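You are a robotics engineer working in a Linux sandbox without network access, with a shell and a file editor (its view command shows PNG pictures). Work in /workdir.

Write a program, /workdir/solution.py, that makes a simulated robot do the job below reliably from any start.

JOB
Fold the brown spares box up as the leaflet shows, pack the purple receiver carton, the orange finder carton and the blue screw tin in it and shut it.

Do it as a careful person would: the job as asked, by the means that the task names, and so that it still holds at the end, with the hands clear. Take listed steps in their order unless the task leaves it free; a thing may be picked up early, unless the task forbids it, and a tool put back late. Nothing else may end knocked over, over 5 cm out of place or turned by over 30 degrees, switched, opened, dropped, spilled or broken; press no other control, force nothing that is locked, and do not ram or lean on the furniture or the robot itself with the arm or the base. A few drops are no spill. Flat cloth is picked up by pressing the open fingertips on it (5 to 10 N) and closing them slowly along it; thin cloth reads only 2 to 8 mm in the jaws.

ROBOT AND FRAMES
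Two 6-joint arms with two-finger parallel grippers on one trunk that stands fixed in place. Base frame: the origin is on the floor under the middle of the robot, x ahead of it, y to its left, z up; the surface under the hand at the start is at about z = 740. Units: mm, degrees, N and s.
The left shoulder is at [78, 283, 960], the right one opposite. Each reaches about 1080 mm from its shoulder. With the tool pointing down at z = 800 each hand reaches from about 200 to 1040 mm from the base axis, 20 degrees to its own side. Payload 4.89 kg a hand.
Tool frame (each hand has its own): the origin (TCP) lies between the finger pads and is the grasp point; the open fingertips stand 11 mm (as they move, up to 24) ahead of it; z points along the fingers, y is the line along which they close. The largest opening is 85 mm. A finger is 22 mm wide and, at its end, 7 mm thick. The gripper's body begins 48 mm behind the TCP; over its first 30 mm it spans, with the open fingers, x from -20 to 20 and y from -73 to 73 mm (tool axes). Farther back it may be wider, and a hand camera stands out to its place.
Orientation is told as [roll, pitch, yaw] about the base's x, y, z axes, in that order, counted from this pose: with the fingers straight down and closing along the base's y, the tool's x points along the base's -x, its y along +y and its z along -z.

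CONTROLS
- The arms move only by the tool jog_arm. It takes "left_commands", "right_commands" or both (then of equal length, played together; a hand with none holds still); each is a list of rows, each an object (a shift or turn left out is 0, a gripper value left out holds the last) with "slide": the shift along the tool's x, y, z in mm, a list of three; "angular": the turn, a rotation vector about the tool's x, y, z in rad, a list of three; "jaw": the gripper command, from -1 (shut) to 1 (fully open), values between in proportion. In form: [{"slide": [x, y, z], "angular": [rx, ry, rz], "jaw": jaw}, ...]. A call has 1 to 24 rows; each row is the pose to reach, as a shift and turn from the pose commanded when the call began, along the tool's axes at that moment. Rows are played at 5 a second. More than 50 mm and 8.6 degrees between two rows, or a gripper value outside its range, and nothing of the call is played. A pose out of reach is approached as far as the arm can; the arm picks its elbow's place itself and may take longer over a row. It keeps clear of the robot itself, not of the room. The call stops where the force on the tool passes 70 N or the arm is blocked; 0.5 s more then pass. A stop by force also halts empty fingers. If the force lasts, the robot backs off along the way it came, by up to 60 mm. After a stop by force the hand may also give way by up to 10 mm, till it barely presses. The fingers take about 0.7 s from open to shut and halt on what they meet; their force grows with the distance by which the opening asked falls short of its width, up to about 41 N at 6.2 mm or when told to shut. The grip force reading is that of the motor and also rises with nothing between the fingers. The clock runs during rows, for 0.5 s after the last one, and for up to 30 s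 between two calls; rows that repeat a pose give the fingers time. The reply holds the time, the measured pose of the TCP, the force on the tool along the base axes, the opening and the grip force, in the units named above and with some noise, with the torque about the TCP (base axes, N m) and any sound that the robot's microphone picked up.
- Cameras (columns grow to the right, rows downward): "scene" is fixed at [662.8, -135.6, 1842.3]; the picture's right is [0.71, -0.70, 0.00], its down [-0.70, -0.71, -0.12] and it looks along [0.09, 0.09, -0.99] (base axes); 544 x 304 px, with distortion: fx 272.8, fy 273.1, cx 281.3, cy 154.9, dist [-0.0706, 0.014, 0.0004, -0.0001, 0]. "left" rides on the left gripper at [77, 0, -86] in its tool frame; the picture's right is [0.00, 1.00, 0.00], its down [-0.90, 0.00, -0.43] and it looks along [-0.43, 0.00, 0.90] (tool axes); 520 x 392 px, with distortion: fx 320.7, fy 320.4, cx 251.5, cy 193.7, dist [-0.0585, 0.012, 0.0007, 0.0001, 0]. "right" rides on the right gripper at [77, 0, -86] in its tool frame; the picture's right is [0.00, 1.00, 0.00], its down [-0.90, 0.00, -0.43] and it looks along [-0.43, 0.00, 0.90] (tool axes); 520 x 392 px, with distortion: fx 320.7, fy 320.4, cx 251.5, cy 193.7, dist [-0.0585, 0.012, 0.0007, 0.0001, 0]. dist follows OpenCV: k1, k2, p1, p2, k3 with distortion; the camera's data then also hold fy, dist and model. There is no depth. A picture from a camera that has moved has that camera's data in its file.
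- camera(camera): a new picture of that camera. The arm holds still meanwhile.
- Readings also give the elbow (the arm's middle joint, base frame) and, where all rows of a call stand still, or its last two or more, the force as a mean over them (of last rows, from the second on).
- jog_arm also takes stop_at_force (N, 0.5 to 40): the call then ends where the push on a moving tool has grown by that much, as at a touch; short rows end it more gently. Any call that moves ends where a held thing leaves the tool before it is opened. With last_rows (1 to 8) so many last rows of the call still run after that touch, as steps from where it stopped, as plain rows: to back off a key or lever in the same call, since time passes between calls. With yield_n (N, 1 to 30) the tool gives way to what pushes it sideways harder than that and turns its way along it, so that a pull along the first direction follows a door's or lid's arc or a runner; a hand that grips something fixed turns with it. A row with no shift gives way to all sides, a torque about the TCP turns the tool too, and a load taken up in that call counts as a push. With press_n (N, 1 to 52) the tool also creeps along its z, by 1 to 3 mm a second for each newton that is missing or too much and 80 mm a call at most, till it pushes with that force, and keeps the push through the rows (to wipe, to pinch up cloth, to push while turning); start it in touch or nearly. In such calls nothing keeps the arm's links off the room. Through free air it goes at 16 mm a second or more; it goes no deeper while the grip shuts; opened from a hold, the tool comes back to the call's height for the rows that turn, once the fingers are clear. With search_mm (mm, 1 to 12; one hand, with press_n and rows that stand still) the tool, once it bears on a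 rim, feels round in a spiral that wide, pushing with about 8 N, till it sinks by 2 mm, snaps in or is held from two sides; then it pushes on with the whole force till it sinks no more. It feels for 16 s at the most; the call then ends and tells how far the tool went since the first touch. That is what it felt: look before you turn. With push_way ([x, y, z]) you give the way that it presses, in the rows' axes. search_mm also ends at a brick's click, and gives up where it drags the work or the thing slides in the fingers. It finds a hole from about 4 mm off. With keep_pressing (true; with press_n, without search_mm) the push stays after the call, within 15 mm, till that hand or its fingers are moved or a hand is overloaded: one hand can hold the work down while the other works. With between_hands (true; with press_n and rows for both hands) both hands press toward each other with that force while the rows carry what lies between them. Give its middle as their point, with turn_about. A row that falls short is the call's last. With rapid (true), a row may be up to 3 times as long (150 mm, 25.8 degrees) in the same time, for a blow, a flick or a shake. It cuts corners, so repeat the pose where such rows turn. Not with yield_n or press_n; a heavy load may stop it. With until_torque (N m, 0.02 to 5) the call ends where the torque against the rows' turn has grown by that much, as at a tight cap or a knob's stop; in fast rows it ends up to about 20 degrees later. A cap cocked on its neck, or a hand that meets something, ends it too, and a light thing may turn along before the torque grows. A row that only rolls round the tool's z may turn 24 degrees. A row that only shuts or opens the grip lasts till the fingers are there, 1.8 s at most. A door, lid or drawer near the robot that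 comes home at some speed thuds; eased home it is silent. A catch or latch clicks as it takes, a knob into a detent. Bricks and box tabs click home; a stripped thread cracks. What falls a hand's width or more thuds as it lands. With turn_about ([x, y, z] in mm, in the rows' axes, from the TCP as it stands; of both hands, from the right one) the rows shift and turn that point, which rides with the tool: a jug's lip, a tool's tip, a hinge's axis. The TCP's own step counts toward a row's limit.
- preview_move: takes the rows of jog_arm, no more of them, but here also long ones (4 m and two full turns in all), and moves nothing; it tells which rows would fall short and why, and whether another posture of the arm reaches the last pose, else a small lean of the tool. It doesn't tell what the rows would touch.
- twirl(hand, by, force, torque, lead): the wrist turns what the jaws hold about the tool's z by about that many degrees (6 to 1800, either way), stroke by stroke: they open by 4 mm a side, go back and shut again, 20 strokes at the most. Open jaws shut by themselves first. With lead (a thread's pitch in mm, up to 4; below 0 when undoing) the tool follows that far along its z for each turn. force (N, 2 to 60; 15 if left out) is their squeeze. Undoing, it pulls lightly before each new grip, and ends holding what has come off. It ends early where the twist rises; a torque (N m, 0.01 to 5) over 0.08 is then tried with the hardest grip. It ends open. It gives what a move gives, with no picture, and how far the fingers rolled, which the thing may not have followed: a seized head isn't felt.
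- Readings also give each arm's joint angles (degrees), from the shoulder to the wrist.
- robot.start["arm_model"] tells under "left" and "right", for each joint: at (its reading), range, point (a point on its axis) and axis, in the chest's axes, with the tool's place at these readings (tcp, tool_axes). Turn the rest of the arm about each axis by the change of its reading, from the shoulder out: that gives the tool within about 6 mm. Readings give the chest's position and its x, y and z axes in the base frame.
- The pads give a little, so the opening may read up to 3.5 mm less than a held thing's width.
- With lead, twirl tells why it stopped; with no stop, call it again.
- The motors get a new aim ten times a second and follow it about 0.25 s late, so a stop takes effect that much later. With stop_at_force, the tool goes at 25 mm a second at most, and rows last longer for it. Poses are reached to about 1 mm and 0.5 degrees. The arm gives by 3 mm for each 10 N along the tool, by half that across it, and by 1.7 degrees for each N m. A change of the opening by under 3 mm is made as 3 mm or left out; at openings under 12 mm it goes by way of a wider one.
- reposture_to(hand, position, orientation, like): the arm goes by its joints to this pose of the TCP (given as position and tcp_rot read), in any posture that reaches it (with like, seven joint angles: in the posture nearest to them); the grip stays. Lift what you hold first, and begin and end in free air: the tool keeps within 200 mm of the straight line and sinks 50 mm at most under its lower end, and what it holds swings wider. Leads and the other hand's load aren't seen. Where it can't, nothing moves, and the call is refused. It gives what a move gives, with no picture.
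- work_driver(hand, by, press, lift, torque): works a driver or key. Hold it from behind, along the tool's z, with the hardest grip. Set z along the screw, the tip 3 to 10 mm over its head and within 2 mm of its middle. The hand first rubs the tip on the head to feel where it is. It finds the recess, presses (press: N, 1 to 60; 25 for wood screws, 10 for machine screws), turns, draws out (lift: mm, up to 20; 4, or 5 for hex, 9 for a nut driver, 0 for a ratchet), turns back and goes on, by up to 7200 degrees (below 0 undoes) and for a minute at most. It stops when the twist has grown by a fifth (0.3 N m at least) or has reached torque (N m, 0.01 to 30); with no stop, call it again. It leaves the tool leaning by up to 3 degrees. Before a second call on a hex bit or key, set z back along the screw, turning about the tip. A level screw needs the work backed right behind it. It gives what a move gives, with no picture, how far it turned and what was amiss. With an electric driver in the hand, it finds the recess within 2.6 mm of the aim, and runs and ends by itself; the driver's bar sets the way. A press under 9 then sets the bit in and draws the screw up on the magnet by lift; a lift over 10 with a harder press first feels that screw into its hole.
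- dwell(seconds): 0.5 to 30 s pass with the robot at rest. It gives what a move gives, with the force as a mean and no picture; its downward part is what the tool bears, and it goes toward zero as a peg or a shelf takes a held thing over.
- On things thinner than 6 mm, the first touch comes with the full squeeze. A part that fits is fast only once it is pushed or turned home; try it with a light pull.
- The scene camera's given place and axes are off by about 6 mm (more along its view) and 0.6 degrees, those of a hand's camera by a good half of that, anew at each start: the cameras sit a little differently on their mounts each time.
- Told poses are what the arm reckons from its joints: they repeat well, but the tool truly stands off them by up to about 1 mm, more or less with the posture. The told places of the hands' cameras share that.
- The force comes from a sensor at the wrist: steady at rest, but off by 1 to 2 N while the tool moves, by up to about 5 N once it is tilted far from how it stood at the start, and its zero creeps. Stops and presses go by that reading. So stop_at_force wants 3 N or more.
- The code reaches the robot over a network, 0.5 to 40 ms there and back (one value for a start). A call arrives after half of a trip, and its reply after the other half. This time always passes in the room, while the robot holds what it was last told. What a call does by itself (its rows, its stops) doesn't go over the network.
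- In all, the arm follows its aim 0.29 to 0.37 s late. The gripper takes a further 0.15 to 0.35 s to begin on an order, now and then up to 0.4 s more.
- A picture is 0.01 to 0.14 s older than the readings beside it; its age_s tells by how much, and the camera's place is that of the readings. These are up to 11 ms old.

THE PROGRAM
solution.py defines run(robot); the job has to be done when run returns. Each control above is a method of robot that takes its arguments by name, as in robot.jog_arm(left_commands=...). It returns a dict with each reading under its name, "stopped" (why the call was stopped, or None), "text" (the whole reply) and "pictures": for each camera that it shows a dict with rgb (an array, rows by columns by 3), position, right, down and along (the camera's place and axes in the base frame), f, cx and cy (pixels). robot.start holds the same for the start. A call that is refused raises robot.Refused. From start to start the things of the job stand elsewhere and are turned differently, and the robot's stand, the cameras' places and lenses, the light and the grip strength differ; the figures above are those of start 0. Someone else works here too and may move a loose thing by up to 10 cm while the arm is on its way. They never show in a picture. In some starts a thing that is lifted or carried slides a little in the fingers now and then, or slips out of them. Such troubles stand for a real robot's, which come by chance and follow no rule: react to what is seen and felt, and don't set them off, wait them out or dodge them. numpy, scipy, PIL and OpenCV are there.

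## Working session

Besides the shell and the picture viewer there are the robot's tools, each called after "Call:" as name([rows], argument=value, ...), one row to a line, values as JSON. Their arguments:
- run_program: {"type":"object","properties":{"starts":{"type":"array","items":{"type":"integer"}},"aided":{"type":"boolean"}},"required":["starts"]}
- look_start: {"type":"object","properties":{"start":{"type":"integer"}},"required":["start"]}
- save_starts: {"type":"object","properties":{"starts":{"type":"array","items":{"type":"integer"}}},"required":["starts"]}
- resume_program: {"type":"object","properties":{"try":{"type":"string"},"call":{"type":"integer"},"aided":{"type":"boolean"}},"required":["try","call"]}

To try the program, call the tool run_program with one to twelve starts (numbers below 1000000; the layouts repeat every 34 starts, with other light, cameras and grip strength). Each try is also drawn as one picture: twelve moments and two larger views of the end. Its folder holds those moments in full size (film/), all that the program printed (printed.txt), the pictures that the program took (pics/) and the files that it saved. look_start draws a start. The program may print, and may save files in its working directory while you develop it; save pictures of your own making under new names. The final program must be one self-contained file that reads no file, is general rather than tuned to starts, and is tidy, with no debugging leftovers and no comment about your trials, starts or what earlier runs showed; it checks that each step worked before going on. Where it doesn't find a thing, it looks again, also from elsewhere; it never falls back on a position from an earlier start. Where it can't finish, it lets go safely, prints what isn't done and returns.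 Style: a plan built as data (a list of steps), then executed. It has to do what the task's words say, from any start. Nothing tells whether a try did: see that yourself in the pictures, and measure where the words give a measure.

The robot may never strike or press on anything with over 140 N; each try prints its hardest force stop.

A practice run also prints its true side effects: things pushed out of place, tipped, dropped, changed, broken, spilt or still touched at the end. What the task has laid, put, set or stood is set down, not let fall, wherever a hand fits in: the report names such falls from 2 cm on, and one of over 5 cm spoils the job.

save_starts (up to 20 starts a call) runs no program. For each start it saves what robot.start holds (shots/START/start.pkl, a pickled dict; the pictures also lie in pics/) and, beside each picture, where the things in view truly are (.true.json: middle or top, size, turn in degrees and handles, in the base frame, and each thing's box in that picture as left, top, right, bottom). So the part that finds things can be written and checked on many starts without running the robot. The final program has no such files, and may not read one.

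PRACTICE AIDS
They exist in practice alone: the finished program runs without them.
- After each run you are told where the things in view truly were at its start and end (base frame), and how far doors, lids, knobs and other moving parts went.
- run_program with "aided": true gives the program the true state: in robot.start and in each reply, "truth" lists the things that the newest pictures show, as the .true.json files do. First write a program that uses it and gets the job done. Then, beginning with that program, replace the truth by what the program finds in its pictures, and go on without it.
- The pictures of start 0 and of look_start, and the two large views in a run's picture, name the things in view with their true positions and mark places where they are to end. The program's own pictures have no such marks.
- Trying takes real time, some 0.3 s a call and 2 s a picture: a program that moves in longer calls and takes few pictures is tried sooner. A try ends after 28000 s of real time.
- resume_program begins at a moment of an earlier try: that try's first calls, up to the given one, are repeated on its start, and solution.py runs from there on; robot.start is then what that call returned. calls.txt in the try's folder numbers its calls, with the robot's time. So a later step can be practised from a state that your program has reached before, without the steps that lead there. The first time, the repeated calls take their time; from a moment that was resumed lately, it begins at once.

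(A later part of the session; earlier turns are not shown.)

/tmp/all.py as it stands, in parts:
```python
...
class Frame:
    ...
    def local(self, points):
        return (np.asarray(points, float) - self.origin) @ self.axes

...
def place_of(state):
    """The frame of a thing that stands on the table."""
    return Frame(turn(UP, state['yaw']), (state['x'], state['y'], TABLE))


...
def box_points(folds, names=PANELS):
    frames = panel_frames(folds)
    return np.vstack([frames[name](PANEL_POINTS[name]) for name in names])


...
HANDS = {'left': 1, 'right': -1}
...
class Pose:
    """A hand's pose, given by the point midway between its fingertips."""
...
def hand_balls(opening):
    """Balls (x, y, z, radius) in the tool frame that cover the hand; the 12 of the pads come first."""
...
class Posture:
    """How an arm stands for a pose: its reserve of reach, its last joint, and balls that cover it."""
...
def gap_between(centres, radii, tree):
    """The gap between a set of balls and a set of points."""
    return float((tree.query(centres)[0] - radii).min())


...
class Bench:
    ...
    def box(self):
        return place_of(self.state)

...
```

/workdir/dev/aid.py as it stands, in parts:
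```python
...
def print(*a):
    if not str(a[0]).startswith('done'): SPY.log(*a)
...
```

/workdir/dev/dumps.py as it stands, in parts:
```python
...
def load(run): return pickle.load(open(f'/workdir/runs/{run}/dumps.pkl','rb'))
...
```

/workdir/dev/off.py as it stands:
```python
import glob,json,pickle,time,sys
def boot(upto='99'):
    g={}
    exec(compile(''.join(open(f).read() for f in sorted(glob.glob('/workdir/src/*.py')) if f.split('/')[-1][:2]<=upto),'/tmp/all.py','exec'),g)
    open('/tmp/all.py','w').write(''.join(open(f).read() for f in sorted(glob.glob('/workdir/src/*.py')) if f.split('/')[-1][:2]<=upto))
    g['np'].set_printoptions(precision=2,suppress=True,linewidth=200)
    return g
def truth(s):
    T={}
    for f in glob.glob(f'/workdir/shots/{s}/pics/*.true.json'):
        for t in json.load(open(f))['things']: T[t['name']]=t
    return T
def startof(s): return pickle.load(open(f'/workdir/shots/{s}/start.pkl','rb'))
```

View /workdir/runs/070_start141/film.png

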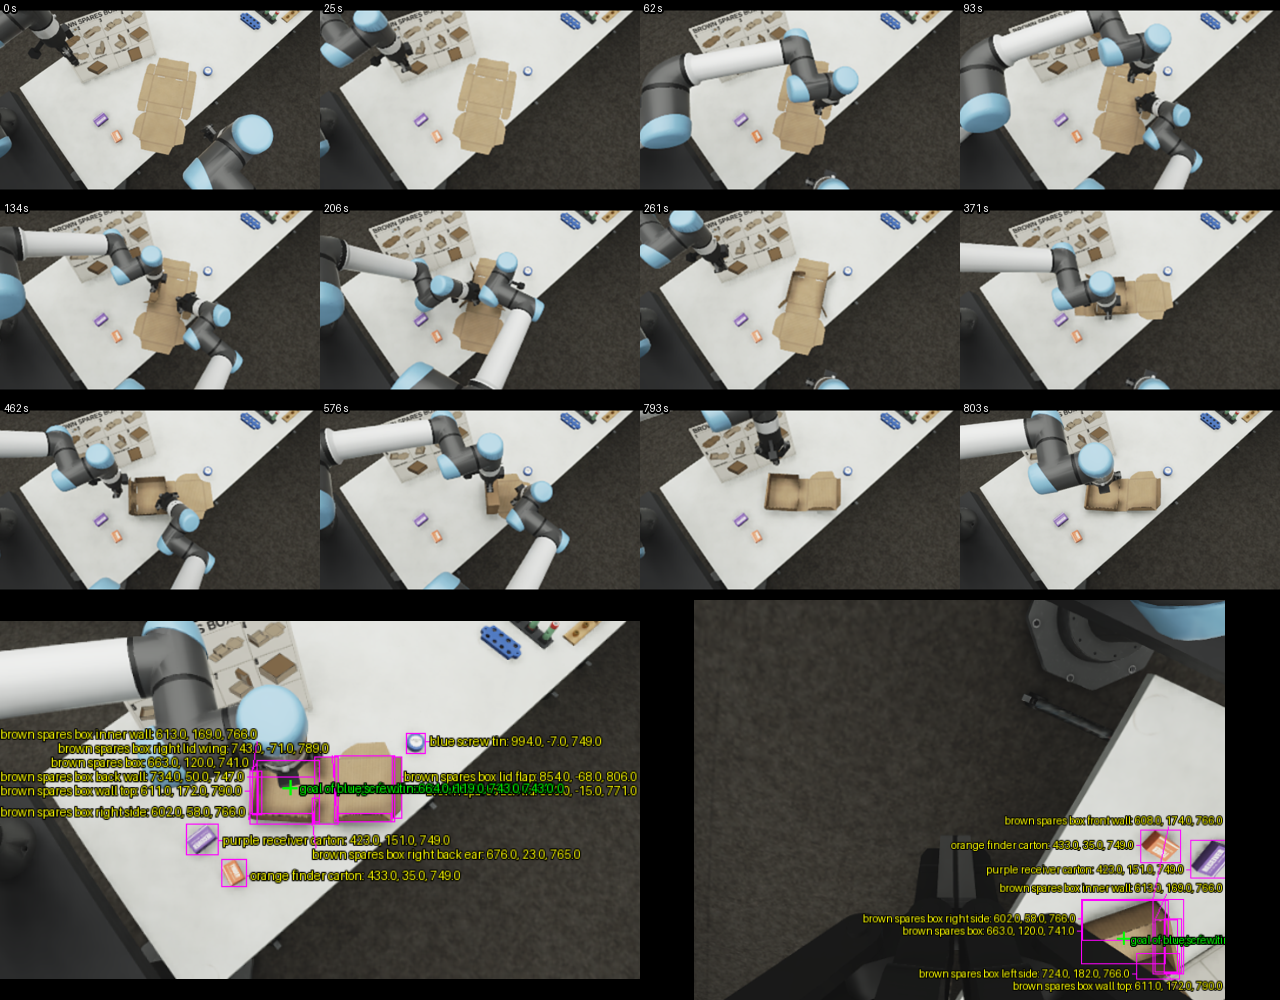

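```bash
cd /workdir && cat src/40_bench.py
```

```text
# ---------------------------------------------------------------- sharing the bench between two arms

ARM_GAP, ELBOW_ROOM, THING_GAP, CARD_GAP, HOVER = 25.0, 90.0, 8.0, 5.0, 80.0
STIFFNESS, HOLD_FORCE = 2.5, 50.0
# Searches for a better place, coarse then fine: the strides in x, y and yaw, how many of them, and the gap to keep.
SEARCHES = ((vec(30, 30, 15), (10, 10, 8), 12), (vec(15, 15, 7.5), (14, 14, 22), 7))


def thinned(poses, count=6):
    """A few of the poses, among them the first two and the last."""
    return poses[:1] + [poses[k] for k in sorted({round(k) for k in np.linspace(1, len(poses) - 1, count)})]


def gap_between(centres, radii, tree):
    """The gap between a set of balls and a set of points."""
    return float((tree.query(centres)[0] - radii).min())


def hand_gap(pose, tree):
    """The gap between a hand, its pads left out, and a set of points."""
    balls = hand_balls(round(pose.opening))[12:]
    return gap_between(balls[:, :3] @ pose.axes.T + pose.tcp, balls[:, 3], tree)


def holding_pose(spot, lean, direction, facing):
    """A shut fingertip with its corner on the spot, leaning in that direction."""
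    towards = level(direction)
    return Pose(spot + FINGER_HALF_WIDTH * (UP * sind(lean) - towards * cosd(lean)),
                leaning(facing * towards, towards, lean))


def holds_on(spots, *states):
    """The poses, in the box frame, in which a shut hand presses on one of the spots and clears the card."""
    card = cKDTree(np.vstack([box_points(state) for state in states]))
    holds = {key: holding_pose(*key) for key in itertools.product(spots, (15, 30, 42), range(0, 360, 30), SIGNS)}
    return {key: pose for key, pose in holds.items() if hand_gap(pose, card) > CARD_GAP}


class Demand:
    """What a step asks of the arms, in the box frame.

    ways: the working hand's poses, for each hand and variant; holds: where the other hand may press meanwhile;
    force: how hard; duets: for each variant, pairs of poses that the two hands take at the same time later on;
    allows: a further test of a hand and variant, given the box's place."""

    def __init__(self, ways, holds=None, force=HOLD_FORCE, duets=None, allows=lambda key, box: True):
        self.ways = {key: thinned(way) for key, way in ways.items()}
        self.holds, self.force, self.duets, self.allows = holds, force, duets or {}, allows


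def for_both(ways):
    return {(hand, variant): way for hand in HANDS for variant, way in ways.items()}


class Bench:
    """What is known of the table, and the ways of the arms over it."""

    def __init__(self, robot):
        self.arms = Arms(robot)
        self.state = dict.fromkeys([*PANELS, 'tilted', 'x', 'y', 'yaw'], 0.0)
        self.items, self.contents, self.fixtures, self.table = {}, [], {}, None
        self.holder, self.hold_key = None, None

    @property
    def box(self):
        return place_of(self.state)

    def things(self, but=None):
        """Points on everything that stands on the table apart from the box."""
        loose = [place_of(state)(item.points) for item, state in self.items.items() if item is not but]
        return cKDTree(np.vstack([*self.fixtures.values(), *loose]))

    def card(self):
        """Points on the box and on what has been packed in it."""
        return cKDTree(self.box(np.vstack([box_points(self.state), *self.contents])))

    def inside_table(self, points):
        """How far these points lie within the table's edge."""
        return -(points[..., :2] @ self.table[:, :2].T + self.table[:, 2]).max(-1)

    # ways through free air

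    def route(self, hand, goal):
        """A clear way from where the hand is to the goal, or None."""
        arms, start = self.arms, self.arms.aim[hand]
        other, things, card = arms.posture(OTHER[hand]), self.things(), self.card()

        def gaps(pose):
            posture = arms.posture(hand, pose)
            centres, radii = posture.centres, posture.radii
            if arms.laden[hand]:
                centres, radii = np.vstack([centres, LOAD_BALLS @ pose.axes.T + pose.tip]), np.r_[radii, [12] * 6]
            return vec(posture.reserve, posture.gap_to(other.centres, other.radii), gap_between(centres, radii, things),
                       gap_between(centres, radii, card), (centres[:, 2] - radii).min() - TABLE)

        if gaps(goal)[1] < ARM_GAP / 3:
            return None
        wanted = np.minimum(vec(6, ARM_GAP, 15, 12, 12), np.minimum(gaps(start), gaps(goal)) - 3)
        ways = [[]]
        for height in TABLE + vec(0, 110, 170, 240, 320, 400):
            above = [pose.at_height(max(height, start.tip[2], goal.tip[2])) for pose in (start, goal)]
            back = [pose.shifted(-pose.axes[:, 2] * max(0, height - pose.tip[2])) for pose in (start, goal)]
            ways += [above[:1], above[1:], above, back, [above[0], back[1]], [back[0], above[1]]]
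            ways += [[ends[0], rest.at_height(above[0].tip[2]), ends[1]]
                     for rest in self.rests(hand)[:2] for ends in (above, back)]
        for way in ways:
            poses = [start]
            for pose in way + [goal]:
                leg = arms.swing(hand, poses[-1], pose)
                if any((gaps(step) < wanted).any() for step in leg):
                    break
                poses += leg
            else:
                return poses[1:]
        return None

    def rests(self, hand):
        s = HANDS[hand]
        return [Pose(vec(x, s * y, TABLE + z), leaning(level(180 - s * 30)), self.arms.aim[hand].opening)
                for x, y, z in ((520, 300, 200), (420, 200, 200), (450, 480, 200), (330, 330, 330), (450, 480, 380))]

    def park(self, hand, clear_of=()):
        """Takes a hand back to its own side, clear of these postures of the other arm; tells if it could."""
        things, card = self.things(), self.card()
        for room, rest in itertools.product((ELBOW_ROOM, ARM_GAP), self.rests(hand)):
            posture = self.arms.posture(hand, rest)
            if min(gap_between(posture.centres, posture.radii, tree) for tree in (things, card)) > 30 and \
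                    all(posture.gap_to(other.centres, other.radii) > room for other in clear_of):
                way = self.route(hand, rest)
                if way:
                    self.arms.glide(hand, *way)
                    return True
        return False

    def travel(self, hand, goal, then=(), park=True):
        """Brings a hand to the goal. An idle arm first makes room for that, and for the poses that follow."""
        other = OTHER[hand]
        postures = [self.arms.posture(hand, pose) for pose in (goal, *then)]
        idle, busy = self.arms.posture(other), self.holder == other or not park
        crowded = not busy and min(p.gap_to(idle.centres, idle.radii) for p in postures) < ELBOW_ROOM
        way = None if crowded else self.route(hand, goal)
        if not way and not busy and not self.park(other, postures):
            self.park(hand)
            self.park(other, postures)
        way = way or self.route(hand, goal)
        if not way:
            raise Trouble(f'the {hand} hand finds no clear way')
        self.arms.glide(hand, *way)

    # which hand does what

    def room_for(self, hand, poses, things, margin=0):
        """The arm's postures along these poses, or None if one is out of reach or too near a thing."""
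        postures = []
        for pose in poses:
            posture = self.arms.posture(hand, pose)
            if not posture.possible(margin) or (postures and abs(posture.spin - postures[-1].spin) > 120) or \
                    gap_between(posture.centres, posture.radii, things) < THING_GAP + margin:
                return None
            postures.append(posture)
        return postures

    def options(self, demand, box, things, margin=0):
        """Yields (merit, hand, variant, hold) for each way to meet a demand with the box at this place."""

        @functools.lru_cache(maxsize=None)
        def holding(hand, key):
            poses = [demand.holds[key].placed(box)]
            found = self.inside_table(poses[0].tip) > 20 and self.room_for(hand, poses, things, margin)
            return found[0] if found else None

        def in_duet(hand, pair):
            both = [self.room_for(h, [pose.placed(box)], things, margin) for h, pose in zip((hand, OTHER[hand]), pair)]
            return all(both) and both[0][0].gap_to(both[1][0].centres, both[1][0].radii) > ARM_GAP / 2 + margin

        for (hand, variant), way in demand.ways.items():
            way = [pose.placed(box) for pose in way]
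            postures = self.room_for(hand, way[::-1], things, margin)
            if not postures or any(self.inside_table(pose.tip) < margin - 15
                                   for pose in way if pose.tip[2] < TABLE + CARD):
                continue
            duets = demand.duets.get(variant, ())
            if not demand.allows((hand, variant), box) or not all(in_duet(hand, pair) for pair in duets):
                continue
            merit = min(60, *(p.reserve for p in postures)) / 3 - variant[0] \
                - abs(postures[-1].spin - self.arms.posture(hand).spin) / 30
            if demand.holds is None:
                yield merit, hand, variant, None
                continue
            centres, radii = np.vstack([p.centres for p in postures]), np.hstack([p.radii for p in postures])
            for key in demand.holds:
                posture = holding(OTHER[hand], key)
                gap = posture.gap_to(centres, radii) if posture else 0
                if gap > ARM_GAP + margin:
                    kept = 30 * ((self.holder, self.hold_key) == (OTHER[hand], key))
                    ease = min(gap, 70) / 2 + min(posture.reserve, 60) / 6 - key[1] / 5
                    yield merit + ease + kept, hand, variant, key

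    def cast(self, demand):
        """The best of the options where the box now stands, or None."""
        return max(self.options(demand, self.box, self.things()), key=lambda option: option[0], default=None)

    # holding the box down

    def hold(self, hand, key, pose, force):
        """Presses the box to the table and keeps it there."""
        arms = self.arms
        self.travel(hand, pose.at_height(TABLE + HOVER + 10), [pose])
        if not arms.touch(hand, pose.shifted(UP * -6)) or arms.aim[hand].tip[2] > pose.tip[2] + 12:
            raise Trouble('the holding hand does not meet the box where it should')
        self.holder, self.hold_key = hand, key
        arms.press(hand, force)
        sideways = np.clip(arms.force(hand) * (1, 1, 0) / 4, -4, 4)
        arms.press(hand, force, [arms.aim[hand].shifted(sideways)] * 3, keep=True)

    def let_go(self):
        """Lifts the holding hand off the box, once the other one is out of its way."""
        arms, hand = self.arms, self.holder
        if hand:
            way = in_steps(arms.aim[hand], [arms.aim[hand].at_height(TABLE + HOVER + 10)], 30)
            postures, other = [arms.posture(hand, pose) for pose in way], arms.posture(OTHER[hand])
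            if min(posture.gap_to(other.centres, other.radii) for posture in postures) < ARM_GAP:
                self.park(OTHER[hand], postures)
            self.holder = self.hold_key = None
            arms.lift_off(hand, 30)
            arms.glide(hand, way[-1])

    def free_hands(self):
        """Sets down whatever is held, opens a little and lifts both hands off the work."""
        arms = self.arms
        for hand in sorted(HANDS, key=lambda hand: hand == self.holder):
            if hand == self.holder:
                self.let_go()
                continue
            arms.resume_from_readings(hand)
            if arms.laden[hand] and arms.grips(hand):
                arms.touch(hand, arms.aim[hand].at_height(TABLE + 2))
            arms.laden[hand] = False
            here = arms.measured(hand)
            if hand_gap(here, self.card()) < 40 or here.tip[2] < TABLE + HOVER:
                here = here.opened(min(WIDEST, here.opening + 14))
                arms.play(hand, in_steps(arms.aim[hand], [here] * 4))
                arms.play(hand, in_steps(arms.aim[hand], [here.shifted(-here.axes[:, 2] * 70)], 15))

    # where the box should stand

    def slides(self, stride, span, gap):
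        """Yields the ways, as lists of frames, on which the box can slide to a free place; short ones first."""
        card, tray = box_points({**self.state, 'back': 0}), box_points({}, ['floor', 'back'])[::15]
        footprint, things = cKDTree(card[:, :2]), self.things().data
        things = things[things[:, 2] < TABLE + 50]

        def frame(move):
            return place_of({key: self.state[key] + by for key, by in zip(('x', 'y', 'yaw'), move * stride)})

        @functools.lru_cache(maxsize=None)
        def room(*move):
            box = frame(move)
            return min(footprint.query(box.local(things)[:, :2], distance_upper_bound=25)[0].min(),
                       self.inside_table(box(tray)).min() + 10, self.inside_table(box(card[::20])).min() + 110)

        costs = {by: norm(vec(*by) * (1, 1, 1.2)) for by in itertools.product((-1, 0, 1), repeat=3)}
        queue, seen = [(0, (0, 0, 0), [])], set()
        while queue:
            length, move, way = heapq.heappop(queue)
            if move in seen or max(abs(vec(*move)) - span) > 0:
                continue
            if way and min(room(*point) for point in np.linspace(way[-1], move, 4)[1:]) < min(gap, room(*way[-1]) + 1):
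                continue
            seen.add(move)
            way = way + [move]
            if len(way) > 1 and room(*move) > 1.5 * gap:
                yield [frame(point) for point in way]
            for by, cost in costs.items():
                heapq.heappush(queue, (length + cost, tuple(a + b for a, b in zip(move, by)), way))

    def better_place(self, demands, grips, stride, span, gap):
        """A hand, a grip and a way to the place at which the longest run of these demands can be met."""
        things, best, longest = self.things(), None, 0
        for way in self.slides(stride, span, gap):
            def met(demand):
                return next(self.options(demand, way[-1], things, margin=gap * 2 / 3), None)

            if not all(met(demand) for demand in demands[longest::-1]):
                continue
            for hand, grip in itertools.product(HANDS, grips):
                if self.room_for(hand, [grip.placed(frame) for frame in way], things):
                    best = hand, grip, way
                    longest += len(list(itertools.takewhile(met, demands[longest:])))
                    break
            if longest == len(demands):
                break
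        return best
```

```bash
cd /workdir && cat src/10_geometry.py src/20_motion.py
```

```text
import collections
import contextlib
import functools
import heapq
import itertools
import math
import re

import cv2
import numpy as np
from scipy.optimize import least_squares
from scipy.spatial import ConvexHull, cKDTree
from scipy.spatial.distance import cdist
from scipy.spatial.transform import Rotation


class Trouble(Exception):
    """A step cannot be done or did not work."""


# ---------------------------------------------------------------- geometry

def vec(*values):
    return np.array(values, float)


EX, EY, UP = np.eye(3)
SIGNS = (1, -1)
TABLE = 740.0
FINGERS_DOWN = np.diag([-1.0, 1.0, -1.0])


def sind(angle):
    return math.sin(math.radians(angle))


def cosd(angle):
    return math.cos(math.radians(angle))


def wrap(angle):
    return (angle + 180) % 360 - 180


def heading(v):
    return math.degrees(math.atan2(v[1], v[0]))


def level(angle):
    """The horizontal unit vector with this heading."""
    return vec(cosd(angle), sind(angle), 0)


def norm(v):
    return math.sqrt(float(np.dot(v, v)))


def unit(v):
    return np.asarray(v, float) / norm(v)


def cross(a, b):
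    return vec(a[1] * b[2] - a[2] * b[1], a[2] * b[0] - a[0] * b[2], a[0] * b[1] - a[1] * b[0])


def turn(axis, angle):
    x, y, z = unit(axis)
    k = np.array([[0, -z, y], [z, 0, -x], [-y, x, 0]])
    return np.eye(3) + sind(angle) * k + (1 - cosd(angle)) * k @ k


def tool_axes(z, x):
    """Tool axes with the fingers along z and the camera's side towards x."""
    z = unit(z)
    x = unit(x - z * np.dot(x, z))
    return np.column_stack([x, cross(z, x), z])


def leaning(x, towards=EX, lean=0.0):
    """Fingers down, then the wrist leant by some degrees towards a horizontal direction."""
    return turn(cross(UP, towards), lean) @ tool_axes(-UP, x)


class Frame:
    """A rigid placement: turns local points into the parent's."""

    def __init__(self, axes=np.eye(3), origin=np.zeros(3)):
        self.axes, self.origin = axes, np.asarray(origin, float)

    def __call__(self, points):
        return np.asarray(points, float) @ self.axes.T + self.origin

    def local(self, points):
        return (np.asarray(points, float) - self.origin) @ self.axes

    def then(self, inner):
        return Frame(self.axes @ inner.axes, self(inner.origin))

    @property
    def yaw(self):
        return heading(self.axes[:, 0])


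def place_of(state):
    """The frame of a thing that stands on the table."""
    return Frame(turn(UP, state['yaw']), (state['x'], state['y'], TABLE))


def apart(one, other):
    """About how far the parts of the box have moved between two places."""
    return math.hypot(one['x'] - other['x'], one['y'] - other['y']) + 2.5 * abs(wrap(one['yaw'] - other['yaw']))


# ---------------------------------------------------------------- the box
# Box frame: origin on the table under the middle of the floor panel, y towards the lid.

CARD = 3.0
SIDE_X, WALL_Y, EAR_Y, WING_X = 86.5, 76.5, 73.4, 81.8
SIDE_H = 48.5
TOP_Y, INNER_Y, INNER_END = -124.5, -131.5, -177.0
LID_Y, FLAP_Y, FLAP_END, WING_END = 124.7, 267.8, 307.5, 121.8


def both_halves(half):
    return half + [(-x, y) for x, y in reversed(half)]


def make_panels():
    """name: (parent, point on the crease, folding axis, outline in the flat blank)"""
    panels = {
        'floor': (None, (0, 0), EX, both_halves([(SIDE_X, -WALL_Y), (SIDE_X, WALL_Y)])),
        'front': ('floor', (0, -WALL_Y), -EX, both_halves([(88, TOP_Y), (88, -WALL_Y)])),
        'top': ('front', (0, TOP_Y), -EX, both_halves([(83.5, INNER_Y), (83.5, TOP_Y)])),
        'inner': ('top', (0, INNER_Y), -EX, both_halves(
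            [(29.5, INNER_END), (31.5, -180), (63, -180), (65, INNER_END), (81.5, INNER_END), (83.5, INNER_Y)])),
        'back': ('floor', (0, WALL_Y), EX, both_halves([(SIDE_X, WALL_Y), (SIDE_X, LID_Y)])),
        'lid': ('back', (0, LID_Y), EX, both_halves([(WING_X, LID_Y), (WING_X, FLAP_Y)])),
        'flap': ('lid', (0, FLAP_Y), EX, both_halves([(77, FLAP_Y), (65, FLAP_END)])),
    }
    for s, side in ((1, 'right'), (-1, 'left')):
        halves = {
            'side': ('floor', (SIDE_X, 0), -s * EY,
                     [(SIDE_X, -EAR_Y), (135, -EAR_Y), (135, EAR_Y), (SIDE_X, EAR_Y)]),
            'front ear': (side + ' side', (111, -EAR_Y), -EX,
                          [(90, -EAR_Y), (90, -132.5), (123, -132.5), (133, -112), (133, -EAR_Y)]),
            'back ear': (side + ' side', (111, EAR_Y), EX,
                         [(90, EAR_Y), (133, EAR_Y), (133, 109), (123, 128.5), (90, 128.5)]),
            'wing': ('lid', (WING_X, 196), -s * EY,
                     [(WING_X, 131), (89, 132.5), (98, 138), (107, 148), (115, 161), (WING_END, 176),
                      (WING_END, 246), (WING_X, 261)]),
        }
        for name, (parent, (x, y), axis, outline) in halves.items():
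            panels[side + ' ' + name] = (parent, (s * x, y), axis, [(s * u, v) for u, v in outline])
    return panels


PANELS = make_panels()
NAMED_SIDE = {1: 'right', -1: 'left'}


def fold(name, angle):
    """The turn about this panel's crease."""
    _, (x, y), axis, _ = PANELS[name]
    crease, axes = vec(x, y, CARD / 2), turn(axis, angle)
    return Frame(axes, crease - axes @ crease)


def panel_frames(folds):
    """For each panel, the placement that takes its flat coordinates into the box frame.

    A tilted box rests on its back wall and lid, with its floor raised about the back wall's crease."""
    frames = {'floor': fold('back', -folds['back']) if folds.get('tilted') else Frame()}
    for name, (parent, *_) in PANELS.items():
        if parent:
            frames[name] = frames[parent].then(fold(name, folds.get(name, 0.0)))
    return frames


def along_outline(outline, spacing):
    points = []
    for a, b in zip(np.array(outline, float), np.roll(outline, -1, 0)):
        count = max(1, round(norm(b - a) / spacing))
        points += [a + (b - a) * k / count for k in range(count)]
    return np.array(points)


def panel_points(outline, spacing=9):
    polygon = np.float32(outline)
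    low, high = polygon.min(0), polygon.max(0)
    grid = [(x, y) for x in np.arange(low[0], high[0], spacing) for y in np.arange(low[1], high[1], spacing)
            if cv2.pointPolygonTest(polygon, (float(x), float(y)), False) > 0]
    flat = np.vstack([along_outline(outline, spacing / 2), np.reshape(grid, (-1, 2))])
    return np.column_stack([flat, np.full(len(flat), CARD / 2)])


PANEL_POINTS = {name: panel_points(panel[3]) for name, panel in PANELS.items()}


def box_points(folds, names=PANELS):
    frames = panel_frames(folds)
    return np.vstack([frames[name](PANEL_POINTS[name]) for name in names])


# ---------------------------------------------------------------- the arms

HANDS = {'left': 1, 'right': -1}
OTHER = {'left': 'right', 'right': 'left'}
UPPER_ARM, FOREARM, WRIST_OFFSET, WRIST_LINK, TOOL_LENGTH = 425.0, 392.2, 134.0, 100.0, 242.0
FINGER_HALF_WIDTH, SHUT_HALF_THICK, WIDEST = 11.0, 5.7, 85.0
CAMERA_AT = vec(77, 0, -86)
LOAD_BALLS = np.array([(x, y, -6) for x in (-21, 0, 21) for y in (-12, 12)])


def tip_ahead(opening):
    """How far the fingertips stand ahead of the TCP."""
    swing = 37.6 - (WIDEST - opening) / 2
    return 11 + 0.9 * (math.sqrt(57.15 ** 2 - swing ** 2) - 43.04)


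class Pose:
    """A hand's pose, given by the point midway between its fingertips."""

    def __init__(self, tip, axes, opening=0.0):
        self.tip, self.axes, self.opening = np.asarray(tip, float), axes, opening

    @property
    def tcp(self):
        return self.tip - self.axes[:, 2] * tip_ahead(self.opening)

    def shifted(self, by):
        return Pose(self.tip + by, self.axes, self.opening)

    def at_height(self, z):
        return self.shifted(UP * (z - self.tip[2]))

    def opened(self, opening):
        return Pose(self.tip, self.axes, opening)

    def placed(self, frame):
        return Pose(frame(self.tip), frame.axes @ self.axes, self.opening)


@functools.lru_cache(maxsize=None)
def hand_balls(opening):
    """Balls (x, y, z, radius) in the tool frame that cover the hand; the 12 of the pads come first."""
    tip, gap = tip_ahead(opening), opening / 2
    pads = [(x, s * (gap + 3.5), tip - back, 5.5) for s in SIGNS for x in (-6, 6) for back in (5.5, 18, 31)]
    links = []
    for s in SIGNS:
        knuckle, root = vec(0, s * (gap + 16), tip - 50), vec(0, s * 54, -60 - opening * 0.28)
        links += [(*(knuckle + (root - knuckle) * k), 14) for k in (0, 0.33, 0.67, 1)]
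        links += [(x, s * (gap + 3), tip - 52, 10) for x in (-9, 9)]
    body = [(0, -16, -68, 22), (0, 16, -68, 22), (80, 0, -96, 21), (55, 0, -110, 12), (-48, 0, -100, 23)]
    body += [(0, 0, z, 44) for z in (-112, -145, -180, -220, -260)]
    return np.array(pads + links + body)


class Posture:
    """How an arm stands for a pose: its reserve of reach, its last joint, and balls that cover it."""

    def __init__(self, shoulder, pose):
        s = np.sign(shoulder[1])
        z = pose.axes[:, 2]
        wrist = pose.tcp - TOOL_LENGTH * z
        out = wrist - shoulder
        facing = heading(out) + s * math.degrees(math.asin(min(1, WRIST_OFFSET / norm(out[:2]))))
        ahead, aside = level(facing), level(facing + 90)
        self.link = unit(cross(z, aside))
        bend = wrist - WRIST_LINK * self.link
        end = bend + s * WRIST_OFFSET * aside
        span = norm(end - shoulder)
        self.reserve = min(UPPER_ARM + FOREARM - span, span - 230)
        self.spin = math.degrees(math.atan2(-z @ cross(self.link, -pose.axes[:, 0]), -self.link @ pose.axes[:, 0]))
        cosine = (UPPER_ARM ** 2 + span ** 2 - FOREARM ** 2) / (2 * UPPER_ARM * span)
        rise = math.atan2(end[2] - shoulder[2], (end - shoulder) @ ahead) + math.acos(min(1, cosine))
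        elbow = shoulder + UPPER_ARM * (math.cos(rise) * ahead + math.sin(rise) * UP)
        limbs = ((bend - 20 * self.link, wrist, 4, 44), (end + 22 * s * aside, bend, 5, 44), (end, elbow, 8, 46),
                 (elbow - 138 * s * aside, shoulder - 138 * s * aside, 6, 62))
        hand = hand_balls(round(pose.opening))
        self.centres = np.vstack([hand[:, :3] @ pose.axes.T + pose.tcp]
                                 + [a + np.outer(np.arange(n) / (n - 1), b - a) for a, b, n, _ in limbs])
        self.radii = np.concatenate([hand[:, 3]] + [np.full(n, r) for _, _, n, r in limbs])

    def possible(self, margin=0):
        return self.reserve > 6 + margin and abs(self.spin) < 166 - margin / 2

    def gap_to(self, centres, radii):
        return float((cdist(self.centres, centres) - radii - self.radii[:, None]).min())


# ---------------------------------------------------------------- moving

ROW_MM, ROW_DEGREES, ROWS_A_CALL = 45.0, 8.0, 24


def in_steps(start, goals, step=ROW_MM):
    """Poses along straight lines through the goals, no farther apart than a row may be."""
    poses = []
    for goal in goals:
        twist = Rotation.from_matrix(start.axes.T @ goal.axes).as_rotvec()
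        count = max(1, math.ceil(norm(goal.tip - start.tip) / step), math.ceil(norm(goal.tcp - start.tcp) / ROW_MM),
                    math.ceil(math.degrees(norm(twist)) / ROW_DEGREES))
        for k in np.arange(1, count + 1) / count:
            poses.append(Pose(start.tip + (goal.tip - start.tip) * k,
                              start.axes @ Rotation.from_rotvec(twist * k).as_matrix(),
                              start.opening + (goal.opening - start.opening) * k))
        start = goal
    return poses


class Arms:
    """Plays poses on the robot and keeps the latest readings."""

    def __init__(self, robot):
        self.robot, self.reply = robot, robot.start
        model, chest = robot.start['arm_model'], vec(*robot.start['chest position'])
        self.shoulder = {hand: chest + model[hand]['point'][0] for hand in HANDS}
        self.aim = {hand: self.measured(hand) for hand in HANDS}
        self.laden = {hand: False for hand in HANDS}

    def measured(self, hand):
        axes = Rotation.from_euler('xyz', self.reply[hand + '_tcp_rot'], degrees=True).as_matrix() @ FINGERS_DOWN
        opening = min(WIDEST, max(0.0, self.reply[hand + '_opening']))
        return Pose(self.reply[hand + '_position'] + axes[:, 2] * tip_ahead(opening), axes, opening)

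    def force(self, hand):
        return vec(*self.reply.get(hand + '_mean force', self.reply.get(hand + '_wrist_force')))

    def grips(self, hand):
        """Whether there is something between the fingers."""
        return self.reply[hand + '_opening'] > 20 and self.reply[hand + '_grasp_force'] > 1.5

    def posture(self, hand, pose=None):
        return Posture(self.shoulder[hand], pose or self.aim[hand])

    def play(self, hand, poses, **options):
        """Plays the poses, one a row. Returns False if the hand was stopped on the way.

        Card that slides off the fingertips also ends a call; that is no reason to stop unless a load was held."""
        if min(pose.tip[2] for pose in poses) < TABLE - 25:
            raise Trouble('a planned pose lies under the table top')
        while poses:
            start, rows = self.aim[hand], []
            for pose in poses[:ROWS_A_CALL]:
                row = {'slide': (start.axes.T @ (pose.tcp - start.tcp)).tolist(),
                       'angular': Rotation.from_matrix(start.axes.T @ pose.axes).as_rotvec().tolist()}
                if not self.laden[hand]:
                    row['jaw'] = min(1.0, 2 * pose.opening / WIDEST - 1)
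                rows.append(row)
            self.reply = self.robot.jog_arm(**{hand + '_commands': rows}, **options)
            self.aim[hand] = pose
            if not self.reply['stopped'] and 'out of reach' not in self.reply['text']:
                poses = poses[ROWS_A_CALL:]
                continue
            self.resume_from_readings(hand)
            slid_off = re.search(r'row (\d+).*held thing left', self.reply['stopped'] or '')
            if self.laden[hand] or not slid_off:
                return False
            poses = in_steps(self.aim[hand], poses[int(slid_off[1]):] or poses[-1:])
        return True

    def resume_from_readings(self, hand):
        now, opening = self.measured(hand), self.aim[hand].opening
        self.aim[hand] = Pose(now.tcp + now.axes[:, 2] * tip_ahead(opening), now.axes, opening)

    def glide(self, hand, *goals, step=ROW_MM):
        if not self.play(hand, in_steps(self.aim[hand], goals, step)):
            raise Trouble(f'the {hand} hand was stopped on its way ({self.reply["stopped"] or "out of reach"})')

    def touch(self, hand, goal, force=4.0, step=4.0):
        """Moves towards the goal until the hand meets something; tells whether it did."""
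        return not self.play(hand, in_steps(self.aim[hand], [goal], step), stop_at_force=force)

    def press(self, hand, force, goals=(), step=ROW_MM, keep=False):
        """Presses straight down, standing still or sliding through the goals."""
        here = self.aim[hand]
        poses = in_steps(here, goals, step) if goals else [here] * 8
        options = {'keep_pressing': True} if keep else {}
        return self.play(hand, poses, press_n=force, push_way=(here.axes.T @ -UP).tolist(), **options)

    def lift_off(self, hand, by):
        """Ends a press by rising, and takes up the hand's pose anew."""
        self.play(hand, in_steps(self.aim[hand], [self.aim[hand].shifted(UP * by)] * 3, 15))
        self.resume_from_readings(hand)

    def wait(self, seconds):
        self.reply = self.robot.dwell(seconds=seconds)

    def swing(self, hand, start, goal):
        """Poses along a straight line that keep the last joint between its start and its goal."""
        spins = [self.posture(hand, pose).spin for pose in (start, goal)]
        tilt = math.degrees(norm(goal.axes[:, 2] - start.axes[:, 2]))
        count = max(1, math.ceil(norm(goal.tip - start.tip) / (ROW_MM - 3)),
                    math.ceil(math.hypot(spins[1] - spins[0], tilt) / (ROW_DEGREES - 1)))
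        poses, x = [], start.axes[:, 0]
        for k in np.arange(1, count + 1) / count:
            z = unit(start.axes[:, 2] * (1 - k) + goal.axes[:, 2] * k)
            pose = Pose(start.tip * (1 - k) + goal.tip * k, tool_axes(z, x), start.opening * (1 - k) + goal.opening * k)
            pose.axes = turn(-z, spins[0] * (1 - k) + spins[1] * k - self.posture(hand, pose).spin) @ pose.axes
            poses.append(pose)
            x = pose.axes[:, 0]
        return poses
```

```bash
cd /workdir && grep -n "ffu\|flap up\|wing up" runs/070_start141/log.txt; ls runs/070_start141 runs/070_start141/film; cat > /tmp/t.py <<'E'
import pickle,sys
src=''.join(open(f).read() for f in sorted(__import__('glob').glob('/workdir/src/*.py')))
exec(src)
np.set_printoptions(precision=1,suppress=True,linewidth=200)
D=pickle.load(open('/workdir/runs/070_start141/dumps.pkl','rb'))
for d in D:
    if 258<=d['call']<=283:
        st=d['state']; box=place_of(st); print(d['n'],d['call'],d['camera'],{k:round(float(v)) for k,v in st.items()})
        card=cKDTree(box(box_points(st)))
        for h in HANDS:
            p=Posture(d['shoulder'][h],Pose(*d['poses'][h]))
            g=card.query(p.centres)[0]-p.radii
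            n=len(hand_balls(0))
            print(' ',h,box.local(d['poses'][h][0]),'z',d['poses'][h][1][:,2]@box.axes,'hand',g[:n].min().round(),'limbs',g[n:].round())
E
python /tmp/t.py
```

```text
53:[261 610s] fold the flap up ('right', (0, 1), ((30, 150, 3.0), 42, 330, 1))
62:[271 635s] fold the flap up ('right', (0, 1), ((30, 150, 3.0), 42, 330, 1))
66:[297 688s] fold the right wing up ('right', (0, 1), ((-50, 170, 3.0), 30, 210, 1))
74:Stopped: the box is not where and as it should be. Not done: fold the left wing up; set the box on its floor; pack the purple receiver carton; pack the orange finder carton; pack the blue screw tin; shut the lid
runs/070_start141:
calls.txt
dumps.pkl
film
film.png
log.txt
pics
printed.txt
solution.py
state_103.pkl
state_120.pkl
state_137.pkl
state_171.pkl
state_195.pkl
state_217.pkl
state_232.pkl
state_248.pkl
state_271.pkl
state_297.pkl
state_323.pkl
state_34.pkl
state_58.pkl
state_85.pkl
trace.txt

runs/070_start141/film:
00_0s.png
01_25s.png
02_62s.png
03_93s.png
04_134s.png
05_206s.png
06_261s.png
07_371s.png
08_462s.png
09_576s.png
10_793s.png
11_803s.png
29 261 left {'floor': 0, 'front': 90, 'top': 91, 'inner': 87, 'back': 43, 'lid': 0, 'flap': 0, 'right side': 90, 'right front ear': 84, 'right back ear': 80, 'right wing': 0, 'left side': 90, 'left front ear': 93, 'left back ear': 88, 'left wing': 0, 'tilted': 1, 'x': 645, 'y': 135, 'yaw': -142}
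  left [-48.8  37.2 264.5] z [ 0.2 -0.  -1. ] hand 128.0 limbs [362. 353. 346. 341. 383. 372. 364. 360. 357. 374. 387. 407. 429. 453. 479. 509. 540. 480. 460. 452. 453. 467. 495.]
  right [364.2 268.2 201.4] z [ 0.  0. -1.] hand 308.0 limbs [485. 474. 466. 461. 586. 567. 539. 509. 480. 573. 609. 639. 672. 708. 746. 786. 828. 738. 689. 646. 611. 586. 571.]
30 269 right {'floor': 0, 'front': 90, 'top': 91, 'inner': 87, 'back': 42, 'lid': 0, 'flap': 0, 'right side': 90, 'right front ear': 85, 'right back ear': 80, 'right wing': 0, 'left side': 90, 'left front ear': 93, 'left back ear': 88, 'left wing': 0, 'tilted': 1, 'x': 645, 'y': 135, 'yaw': -142}
  left [ 22.  158.9  16.8] z [-0.6  0.3 -0.7] hand 10.0 limbs [ 82.  74.  79.  96.   9.  -0.  12.  41.  76.   1.  55. 109. 164. 219. 275. 331. 387. 385. 396. 419. 450. 493. 545.]
  right [ 37.3 236.8 265.1] z [-0.2  0.1 -1. ] hand 251.0 limbs [361. 367. 376. 389. 456. 429. 405. 383. 364. 439. 453. 473. 498. 527. 560. 597. 636. 566. 553. 551. 560. 581. 612.]
31 281 right {'floor': 0, 'front': 89, 'top': 91, 'inner': 87, 'back': 38, 'lid': 0, 'flap': 0, 'right side': 90, 'right front ear': 84, 'right back ear': 80, 'right wing': 0, 'left side': 93, 'left front ear': 93, 'left back ear': 88, 'left wing': 0, 'tilted': 1, 'x': 661, 'y': 115, 'yaw': -133}
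  left [ 23.2 152.6   9.8] z [-0.6  0.4 -0.7] hand 3.0 limbs [ 72.  66.  73.  92.  -6. -11.  -1.  31.  68. -10.  43.  98. 153. 209. 264. 320. 376. 373. 394. 426. 465. 515. 572.]
  right [ 33.3 232.9 265.3] z [-0.2  0.2 -1. ] hand 254.0 limbs [357. 366. 379. 396. 448. 423. 400. 379. 361. 431. 438. 452. 471. 495. 524. 556. 592. 523. 517. 524. 543. 573. 611.]
```

```bash
cd /workdir && cat > /tmp/t.py <<'E'
import pickle,sys,glob
src=''.join(open(f).read() for f in sorted(__import__('glob').glob('/workdir/src/*.py')))
exec(src)
np.set_printoptions(precision=1,suppress=True,linewidth=200)
D=pickle.load(open('/workdir/runs/070_start141/dumps.pkl','rb'))
for d in D:
    if 258<=d['call']<=283:
        st=dict(d['truth']); print({k:round(float(v)) for k,v in st.items()}); st['back']=st['tilt']; box=place_of(st)
        card=cKDTree(box(box_points(st)))
        for h in ['left']:
            p=Posture(d['shoulder'][h],Pose(*d['poses'][h]))
            g=card.query(p.centres)[0]-p.radii
            n=len(hand_balls(0))
            print(' ',h,box.local(d['poses'][h][0]),'z',d['poses'][h][1][:,2]@box.axes,'hand',g[:n].min().round(),'limbs',g[n:].round())
            print(box.local(p.centres[n:n+12]))
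# all runs: smallest limb gap at pictures
for R in sorted(glob.glob('/workdir/runs/0[67]*/dumps.pkl')):
    try: D=pickle.load(open(R,'rb'))
    except Exception as e: continue
    m=[]
    for d in D:
        st=d['state']
        if not st.get('x'): continue
        card=cKDTree(place_of(st)(box_points(st)))
        for h in HANDS:
            p=Posture(d['shoulder'][h],Pose(*d['poses'][h])); n=len(hand_balls(0))
            m.append((round(gap_between(p.centres[n:],p.radii[n:],card)),d['call']))
    print(R.split('/')[3],sorted(m)[:3])
E
python /tmp/t.py; cat dev/mock.py | head -150
```

```text
{'x': 645, 'y': 137, 'yaw': -142, 'tilted': 1, 'tilt': 42, 'left wing': 0, 'left back ear': 86, 'flap': 0, 'lid': 0, 'back': 42, 'left side': 89, 'right side': 89, 'right back ear': 86, 'right front ear': 90, 'right wing': 0, 'front': 89, 'top': 89, 'left front ear': 90, 'inner': 90}
  left [-48.3  39.  264.5] z [ 0.2 -0.  -1. ] hand 129.0 limbs [362. 353. 346. 342. 382. 371. 364. 359. 357. 373. 386. 405. 427. 452. 479. 507. 538. 479. 459. 451. 452. 466. 493.]
[[ -33.   -38.   545.1]
 [ -59.5   -9.1  537.4]
 [ -86.1   19.8  529.6]
 [-112.7   48.7  521.9]
 [-161.1 -129.2  541.2]
 [-132.4 -102.8  541.2]
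 [-103.7  -76.4  541.2]
 [ -75.   -50.   541.2]
 [ -46.2  -23.6  541.2]
 [-144.9 -114.3  541.2]
 [-107.  -155.4  544.9]
 [ -69.2 -196.6  548.5]]
{'x': 661, 'y': 118, 'yaw': -134, 'tilted': 1, 'tilt': 26, 'left wing': 0, 'left back ear': 84, 'flap': 0, 'lid': 0, 'back': 30, 'left side': 89, 'right side': 90, 'right back ear': 85, 'right front ear': 91, 'right wing': 0, 'front': 89, 'top': 89, 'left front ear': 90, 'inner': 90}
  left [ 43.1 130.7  16.8] z [-0.5  0.4 -0.7] hand -3.0 limbs [ 84.  81.  91. 111.  24.  18.  25.  49.  81.  19.  74. 129. 185. 240. 296. 352. 408. 405. 413. 435. 470. 511. 560.]
[[ 207.1  -72.6  146. ]
 [ 199.7  -40.5  168.7]
 [ 192.3   -8.4  191.4]
 [ 184.9   23.7  214.1]
 [  51.4  -91.6  157.3]
 [  89.4  -82.8  157.3]
 [ 127.4  -74.   157.3]
 [ 165.4  -65.3  157.3]
 [ 203.4  -56.5  157.3]
 [  72.8  -86.6  157.3]
 [  80.2 -118.6  202.7]
 [  87.6 -150.7  248.1]]
{'x': 664, 'y': 118, 'yaw': -135, 'tilted': 1, 'tilt': 12, 'left wing': 0, 'left back ear': 83, 'flap': 0, 'lid': 0, 'back': 12, 'left side': 89, 'right side': 91, 'right back ear': 81, 'right front ear': 90, 'right wing': 0, 'front': 89, 'top': 89, 'left front ear': 90, 'inner': 90}
  left [ 22.6 153.7   9.8] z [-0.6  0.3 -0.7] hand 2.0 limbs [ 91.  99. 112. 130.  22.  23.  37.  63.  94.  21.  64. 115. 168. 223. 278. 333. 389. 391. 398. 421. 456. 503. 557.]
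[[ 207.6  -34.2  133.7]
 [ 199.9   -1.7  155.7]
 [ 192.2   30.8  177.7]
 [ 184.5   63.3  199.8]
 [  52.   -53.9  144.7]
 [  89.9  -44.9  144.7]
 [ 127.9  -35.9  144.7]
 [ 165.8  -26.9  144.7]
 [ 203.8  -17.9  144.7]
 [  73.4  -48.8  144.7]
 [  81.6  -83.4  188. ]
 [  89.8 -118.   231.3]]
060_start5 [(135, 183), (135, 198), (136, 228)]
061_start5 [(35, 282), (36, 266), (104, 295)]
062_start100 [(321, 40), (323, 68), (329, 54)]
062_start101 [(356, 90), (357, 23), (357, 26)]
062_start102 [(329, 37), (343, 34), (348, 26)]
062_start103 [(325, 67), (330, 39), (336, 27)]
062_start104 [(258, 65), (324, 34), (336, 46)]
062_start105 [(321, 39), (324, 68), (325, 54)]
063_start106 [(135, 191), (135, 266), (136, 177)]
063_start109 [(125, 254), (139, 82), (139, 98)]
063_start110 [(85, 386), (87, 371), (93, 209)]
063_start117 [(84, 190), (84, 205), (85, 257)]
064_start106 [(133, 213), (134, 237), (135, 259)]
065_start106 [(133, 214), (403, 214), (419, 227)]
066_start101 [(24, 280), (25, 265), (33, 205)]
066_start107 [(37, 311), (38, 270), (38, 286)]
066_start109 [(58, 288), (59, 224), (59, 239)]
066_start117 [(82, 245), (83, 221), (92, 124)]
067_start136 [(39, 252), (39, 267), (81, 226)]
067_start138 [(31, 241), (31, 257), (32, 278)]
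067_start142 [(32, 218), (32, 234), (58, 246)]
067_start144 [(69, 300), (71, 284), (100, 334)]
067_start146 [(30, 195), (30, 210), (51, 272)]
067_start150 [(85, 171), (85, 186), (85, 208)]
068_start138 []
069_start138 [(1, 258), (1, 274), (41, 295)]
070_start137 [(112, 333), (113, 311), (113, 354)]
070_start141 [(-11, 281), (-8, 297), (0, 269)]
070_start151 [(20, 268), (23, 253), (59, 296)]
070_start166 [(81, 217), (82, 181), (82, 196)]
import sys; sys.path.insert(0,'/workdir/dev')
from off import *
import traceback
import os; SEED=int(os.environ.get('SEED',0))
G=boot(); globals().update(G)
class MockArms(Arms):
    rows=0; calls=0
    def measured(s,hand): return s.aim[hand] if hasattr(s,'aim') and hand in s.aim else Arms.measured(s,hand)
    def force(s,hand): return vec(0,0,0)
    def grips(s,hand): return True
    def play(s,hand,poses,**o):
        for p in poses:
            q=s.posture(hand,p); ot=s.posture(OTHER[hand])
            if q.reserve<0 or abs(q.spin)>169.5: s.bad.add('reach %s %s %s'%(s.tag,hand,'far' if q.reserve<0 else 'spin')+' line %d'%[f for f in __import__('inspect').stack(0)[1:] if f.function not in ('glide','follow','play')][0].lineno)
            g=q.gap_to(ot.centres,ot.radii)
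            if g<5:
                import inspect
                fr=[f for f in inspect.stack(0)[1:] if f.function not in ('glide','follow','play')][0]
                D=cdist(q.centres,ot.centres)-q.radii[:,None]-ot.radii; i,j=np.unravel_index(D.argmin(),D.shape)
                k='%s/%s:%d'%(s.tag,fr.function,fr.lineno); s.near[k]=min(s.near.get(k,(99,)),(round(g),int(i),int(j)))
        s.rows+=len(poses)+4*math.ceil(len(poses)/24); s.calls+=1; s.aim[hand]=poses[-1]; return True
    def touch(s,hand,goal,force=4,step=4):
        if force==6: s.aim[hand]=goal; return False
        s.aim[hand]=goal.shifted(UP*min(4,(s.aim[hand].tip-goal.tip)[2]/2)); s.rows+=10; return True
    def wait(s,t): s.rows+=5*t
def go(n,verbose=False,hook=None):
    class R: Refused=KeyError
    r=R(); r.start=startof(n); T=truth(n); G['Arms']=MockArms
    b=Bench(r); a=b.arms; a.bad=set(); a.near={}; a.tag='survey'; e=Eyes(b,[PURPLE,ORANGE,TIN]); t0=time.time(); log=[]
    P=Picture('scene',r.start['pictures']['scene'],np.zeros(8),[a.posture(h) for h in HANDS])
    e.find_box(P); tb=T['brown spares box']
    # shift the camera so that the blank is where it truly is
    true=place_of(dict(x=tb['centre'][0],y=tb['centre'][1],yaw=tb['yaw'])); seen=b.box
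    P.frame=true.then(Frame(seen.axes.T,-seen.axes.T@seen.origin)).then(P.frame); b.state.update(x=tb['centre'][0],y=tb['centre'][1],yaw=tb['yaw'])
    e.picture=lambda cam:(setattr(a,'pics',getattr(a,'pics',0)+1),None)[1]
    next(e.overviews()); e.find_leaflet(P); e.chart(P)
    for it in e.items:
        t=T.get(it.name) or dict(centre=(880,-300),yaw=0); b.items[it]=dict(x=t['centre'][0],y=t['centre'][1],yaw=t['yaw'])
    cl=b.fixtures['clutter']; b.fixtures['clutter']=cl[cdist(cl[:,:2],[(s['x'],s['y']) for s in b.items.values()]).min(1)>60]
    if SEED:
        rng=np.random.default_rng(SEED*100+n)
        L=b.fixtures['leaflet']; c=L.mean(0); b.fixtures['leaflet']=(L-c)@turn(UP,rng.normal()*1.5).T+c+vec(*rng.normal(size=2)*6,0)
        for st in b.items.values(): st['x']+=rng.normal()*4; st['y']+=rng.normal()*4
        b.table=b.table+np.outer(rng.normal(size=1).repeat(len(b.table))*5,[0,0,1])
        def look(*a,_l=e.look,**k):
            _l(*a,**k)
            for key,sd in (('x',1.5),('y',1.5),('yaw',0.5)): b.state[key]+=rng.normal()*sd
        e.look=look
    if hook: return hook(b,e,P,r)
    e.measure=lambda p,s,g=None:True
    e.find_item=lambda it,p,near=None,span=0: dict(b.items[it]) if it in b.items else (lambda f:dict(x=f.origin[0],y=f.origin[1],yaw=f.yaw))(b.box.then(seats[it]))
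    for it in e.items: it.body.fit=lambda ps,st,**k:(st,1)
    Lift.prise=lambda s,b,h,f:(setattr(a,'rows',a.rows+60),a.aim.__setitem__(h,s.at(f,s.reach+10,30).placed(b.box)),vec(0,0,0))[2]
    plan=make_plan(); seats={s.item:s.seat for st in plan for s in st if hasattr(s,'seat')}
    mb,at=MB,AT
    def move(b,e,steps):
        a.tag='move'; o=dict(b.state); t=time.time(); ok=mb(b,e,steps); log.append('MOVE(%.0f,%.0f,%.0f;%.0fs)'%(*(b.state[k]-o[k] for k in ('x','y')),wrap(b.state['yaw']-o['yaw']),time.time()-t)); return ok
    def att(b,e,step,d,o):
        a.tag=getattr(step,'name',type(step).__name__); ok=at(b,e,step,d,o); log.append(''.join(w[0] for w in a.tag.split()).lower()+(o[1][0].upper())+('' if ok else '!')+(str(o[2])+str(o[3]) if verbose else '')); return ok
    G['move_box'],G['attempt']=move,att
    G['print']=lambda *x:None if x[0].startswith(('done','grip','lift ')) or x[0]=='lift' else log.append('<'+x[0]+'>')
    try:
        for height,y,hands in ((400,60,HANDS),(200,110,reversed(HANDS))):
            for hand,facing in itertools.product(hands,(0,180)):
                tg=b.box(vec(0,y,0)); card=b.box(box_points({})[::25])
                try: e.view(hand,tg,tg+UP*height,[card[cdist(card,[tg])[:,0]<height]],b.state['yaw']+facing+vec(0,-30,30))
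                except Trouble as t: log.append('<cal %s %d %d>'%(hand,height,facing))
        execute(b,e,plan); res='OK'
    except Trouble as t:
        res='FAIL '+str(t)
        if verbose: traceback.print_exc(limit=-6); G['B']=b
    print(n,'(%d %d %d)'%(*tb['centre'][:2],tb['yaw']),res,'sim%.0f cpu%.0f pics%d'%(a.rows/5,time.time()-t0,a.pics),' '.join(log),a.bad or '',a.near or '',flush=True)
MB,AT=move_box,attempt
if __name__=='__main__':
    for n in sys.argv[1:]: go(int(n.rstrip('v')),n.endswith('v'))
```

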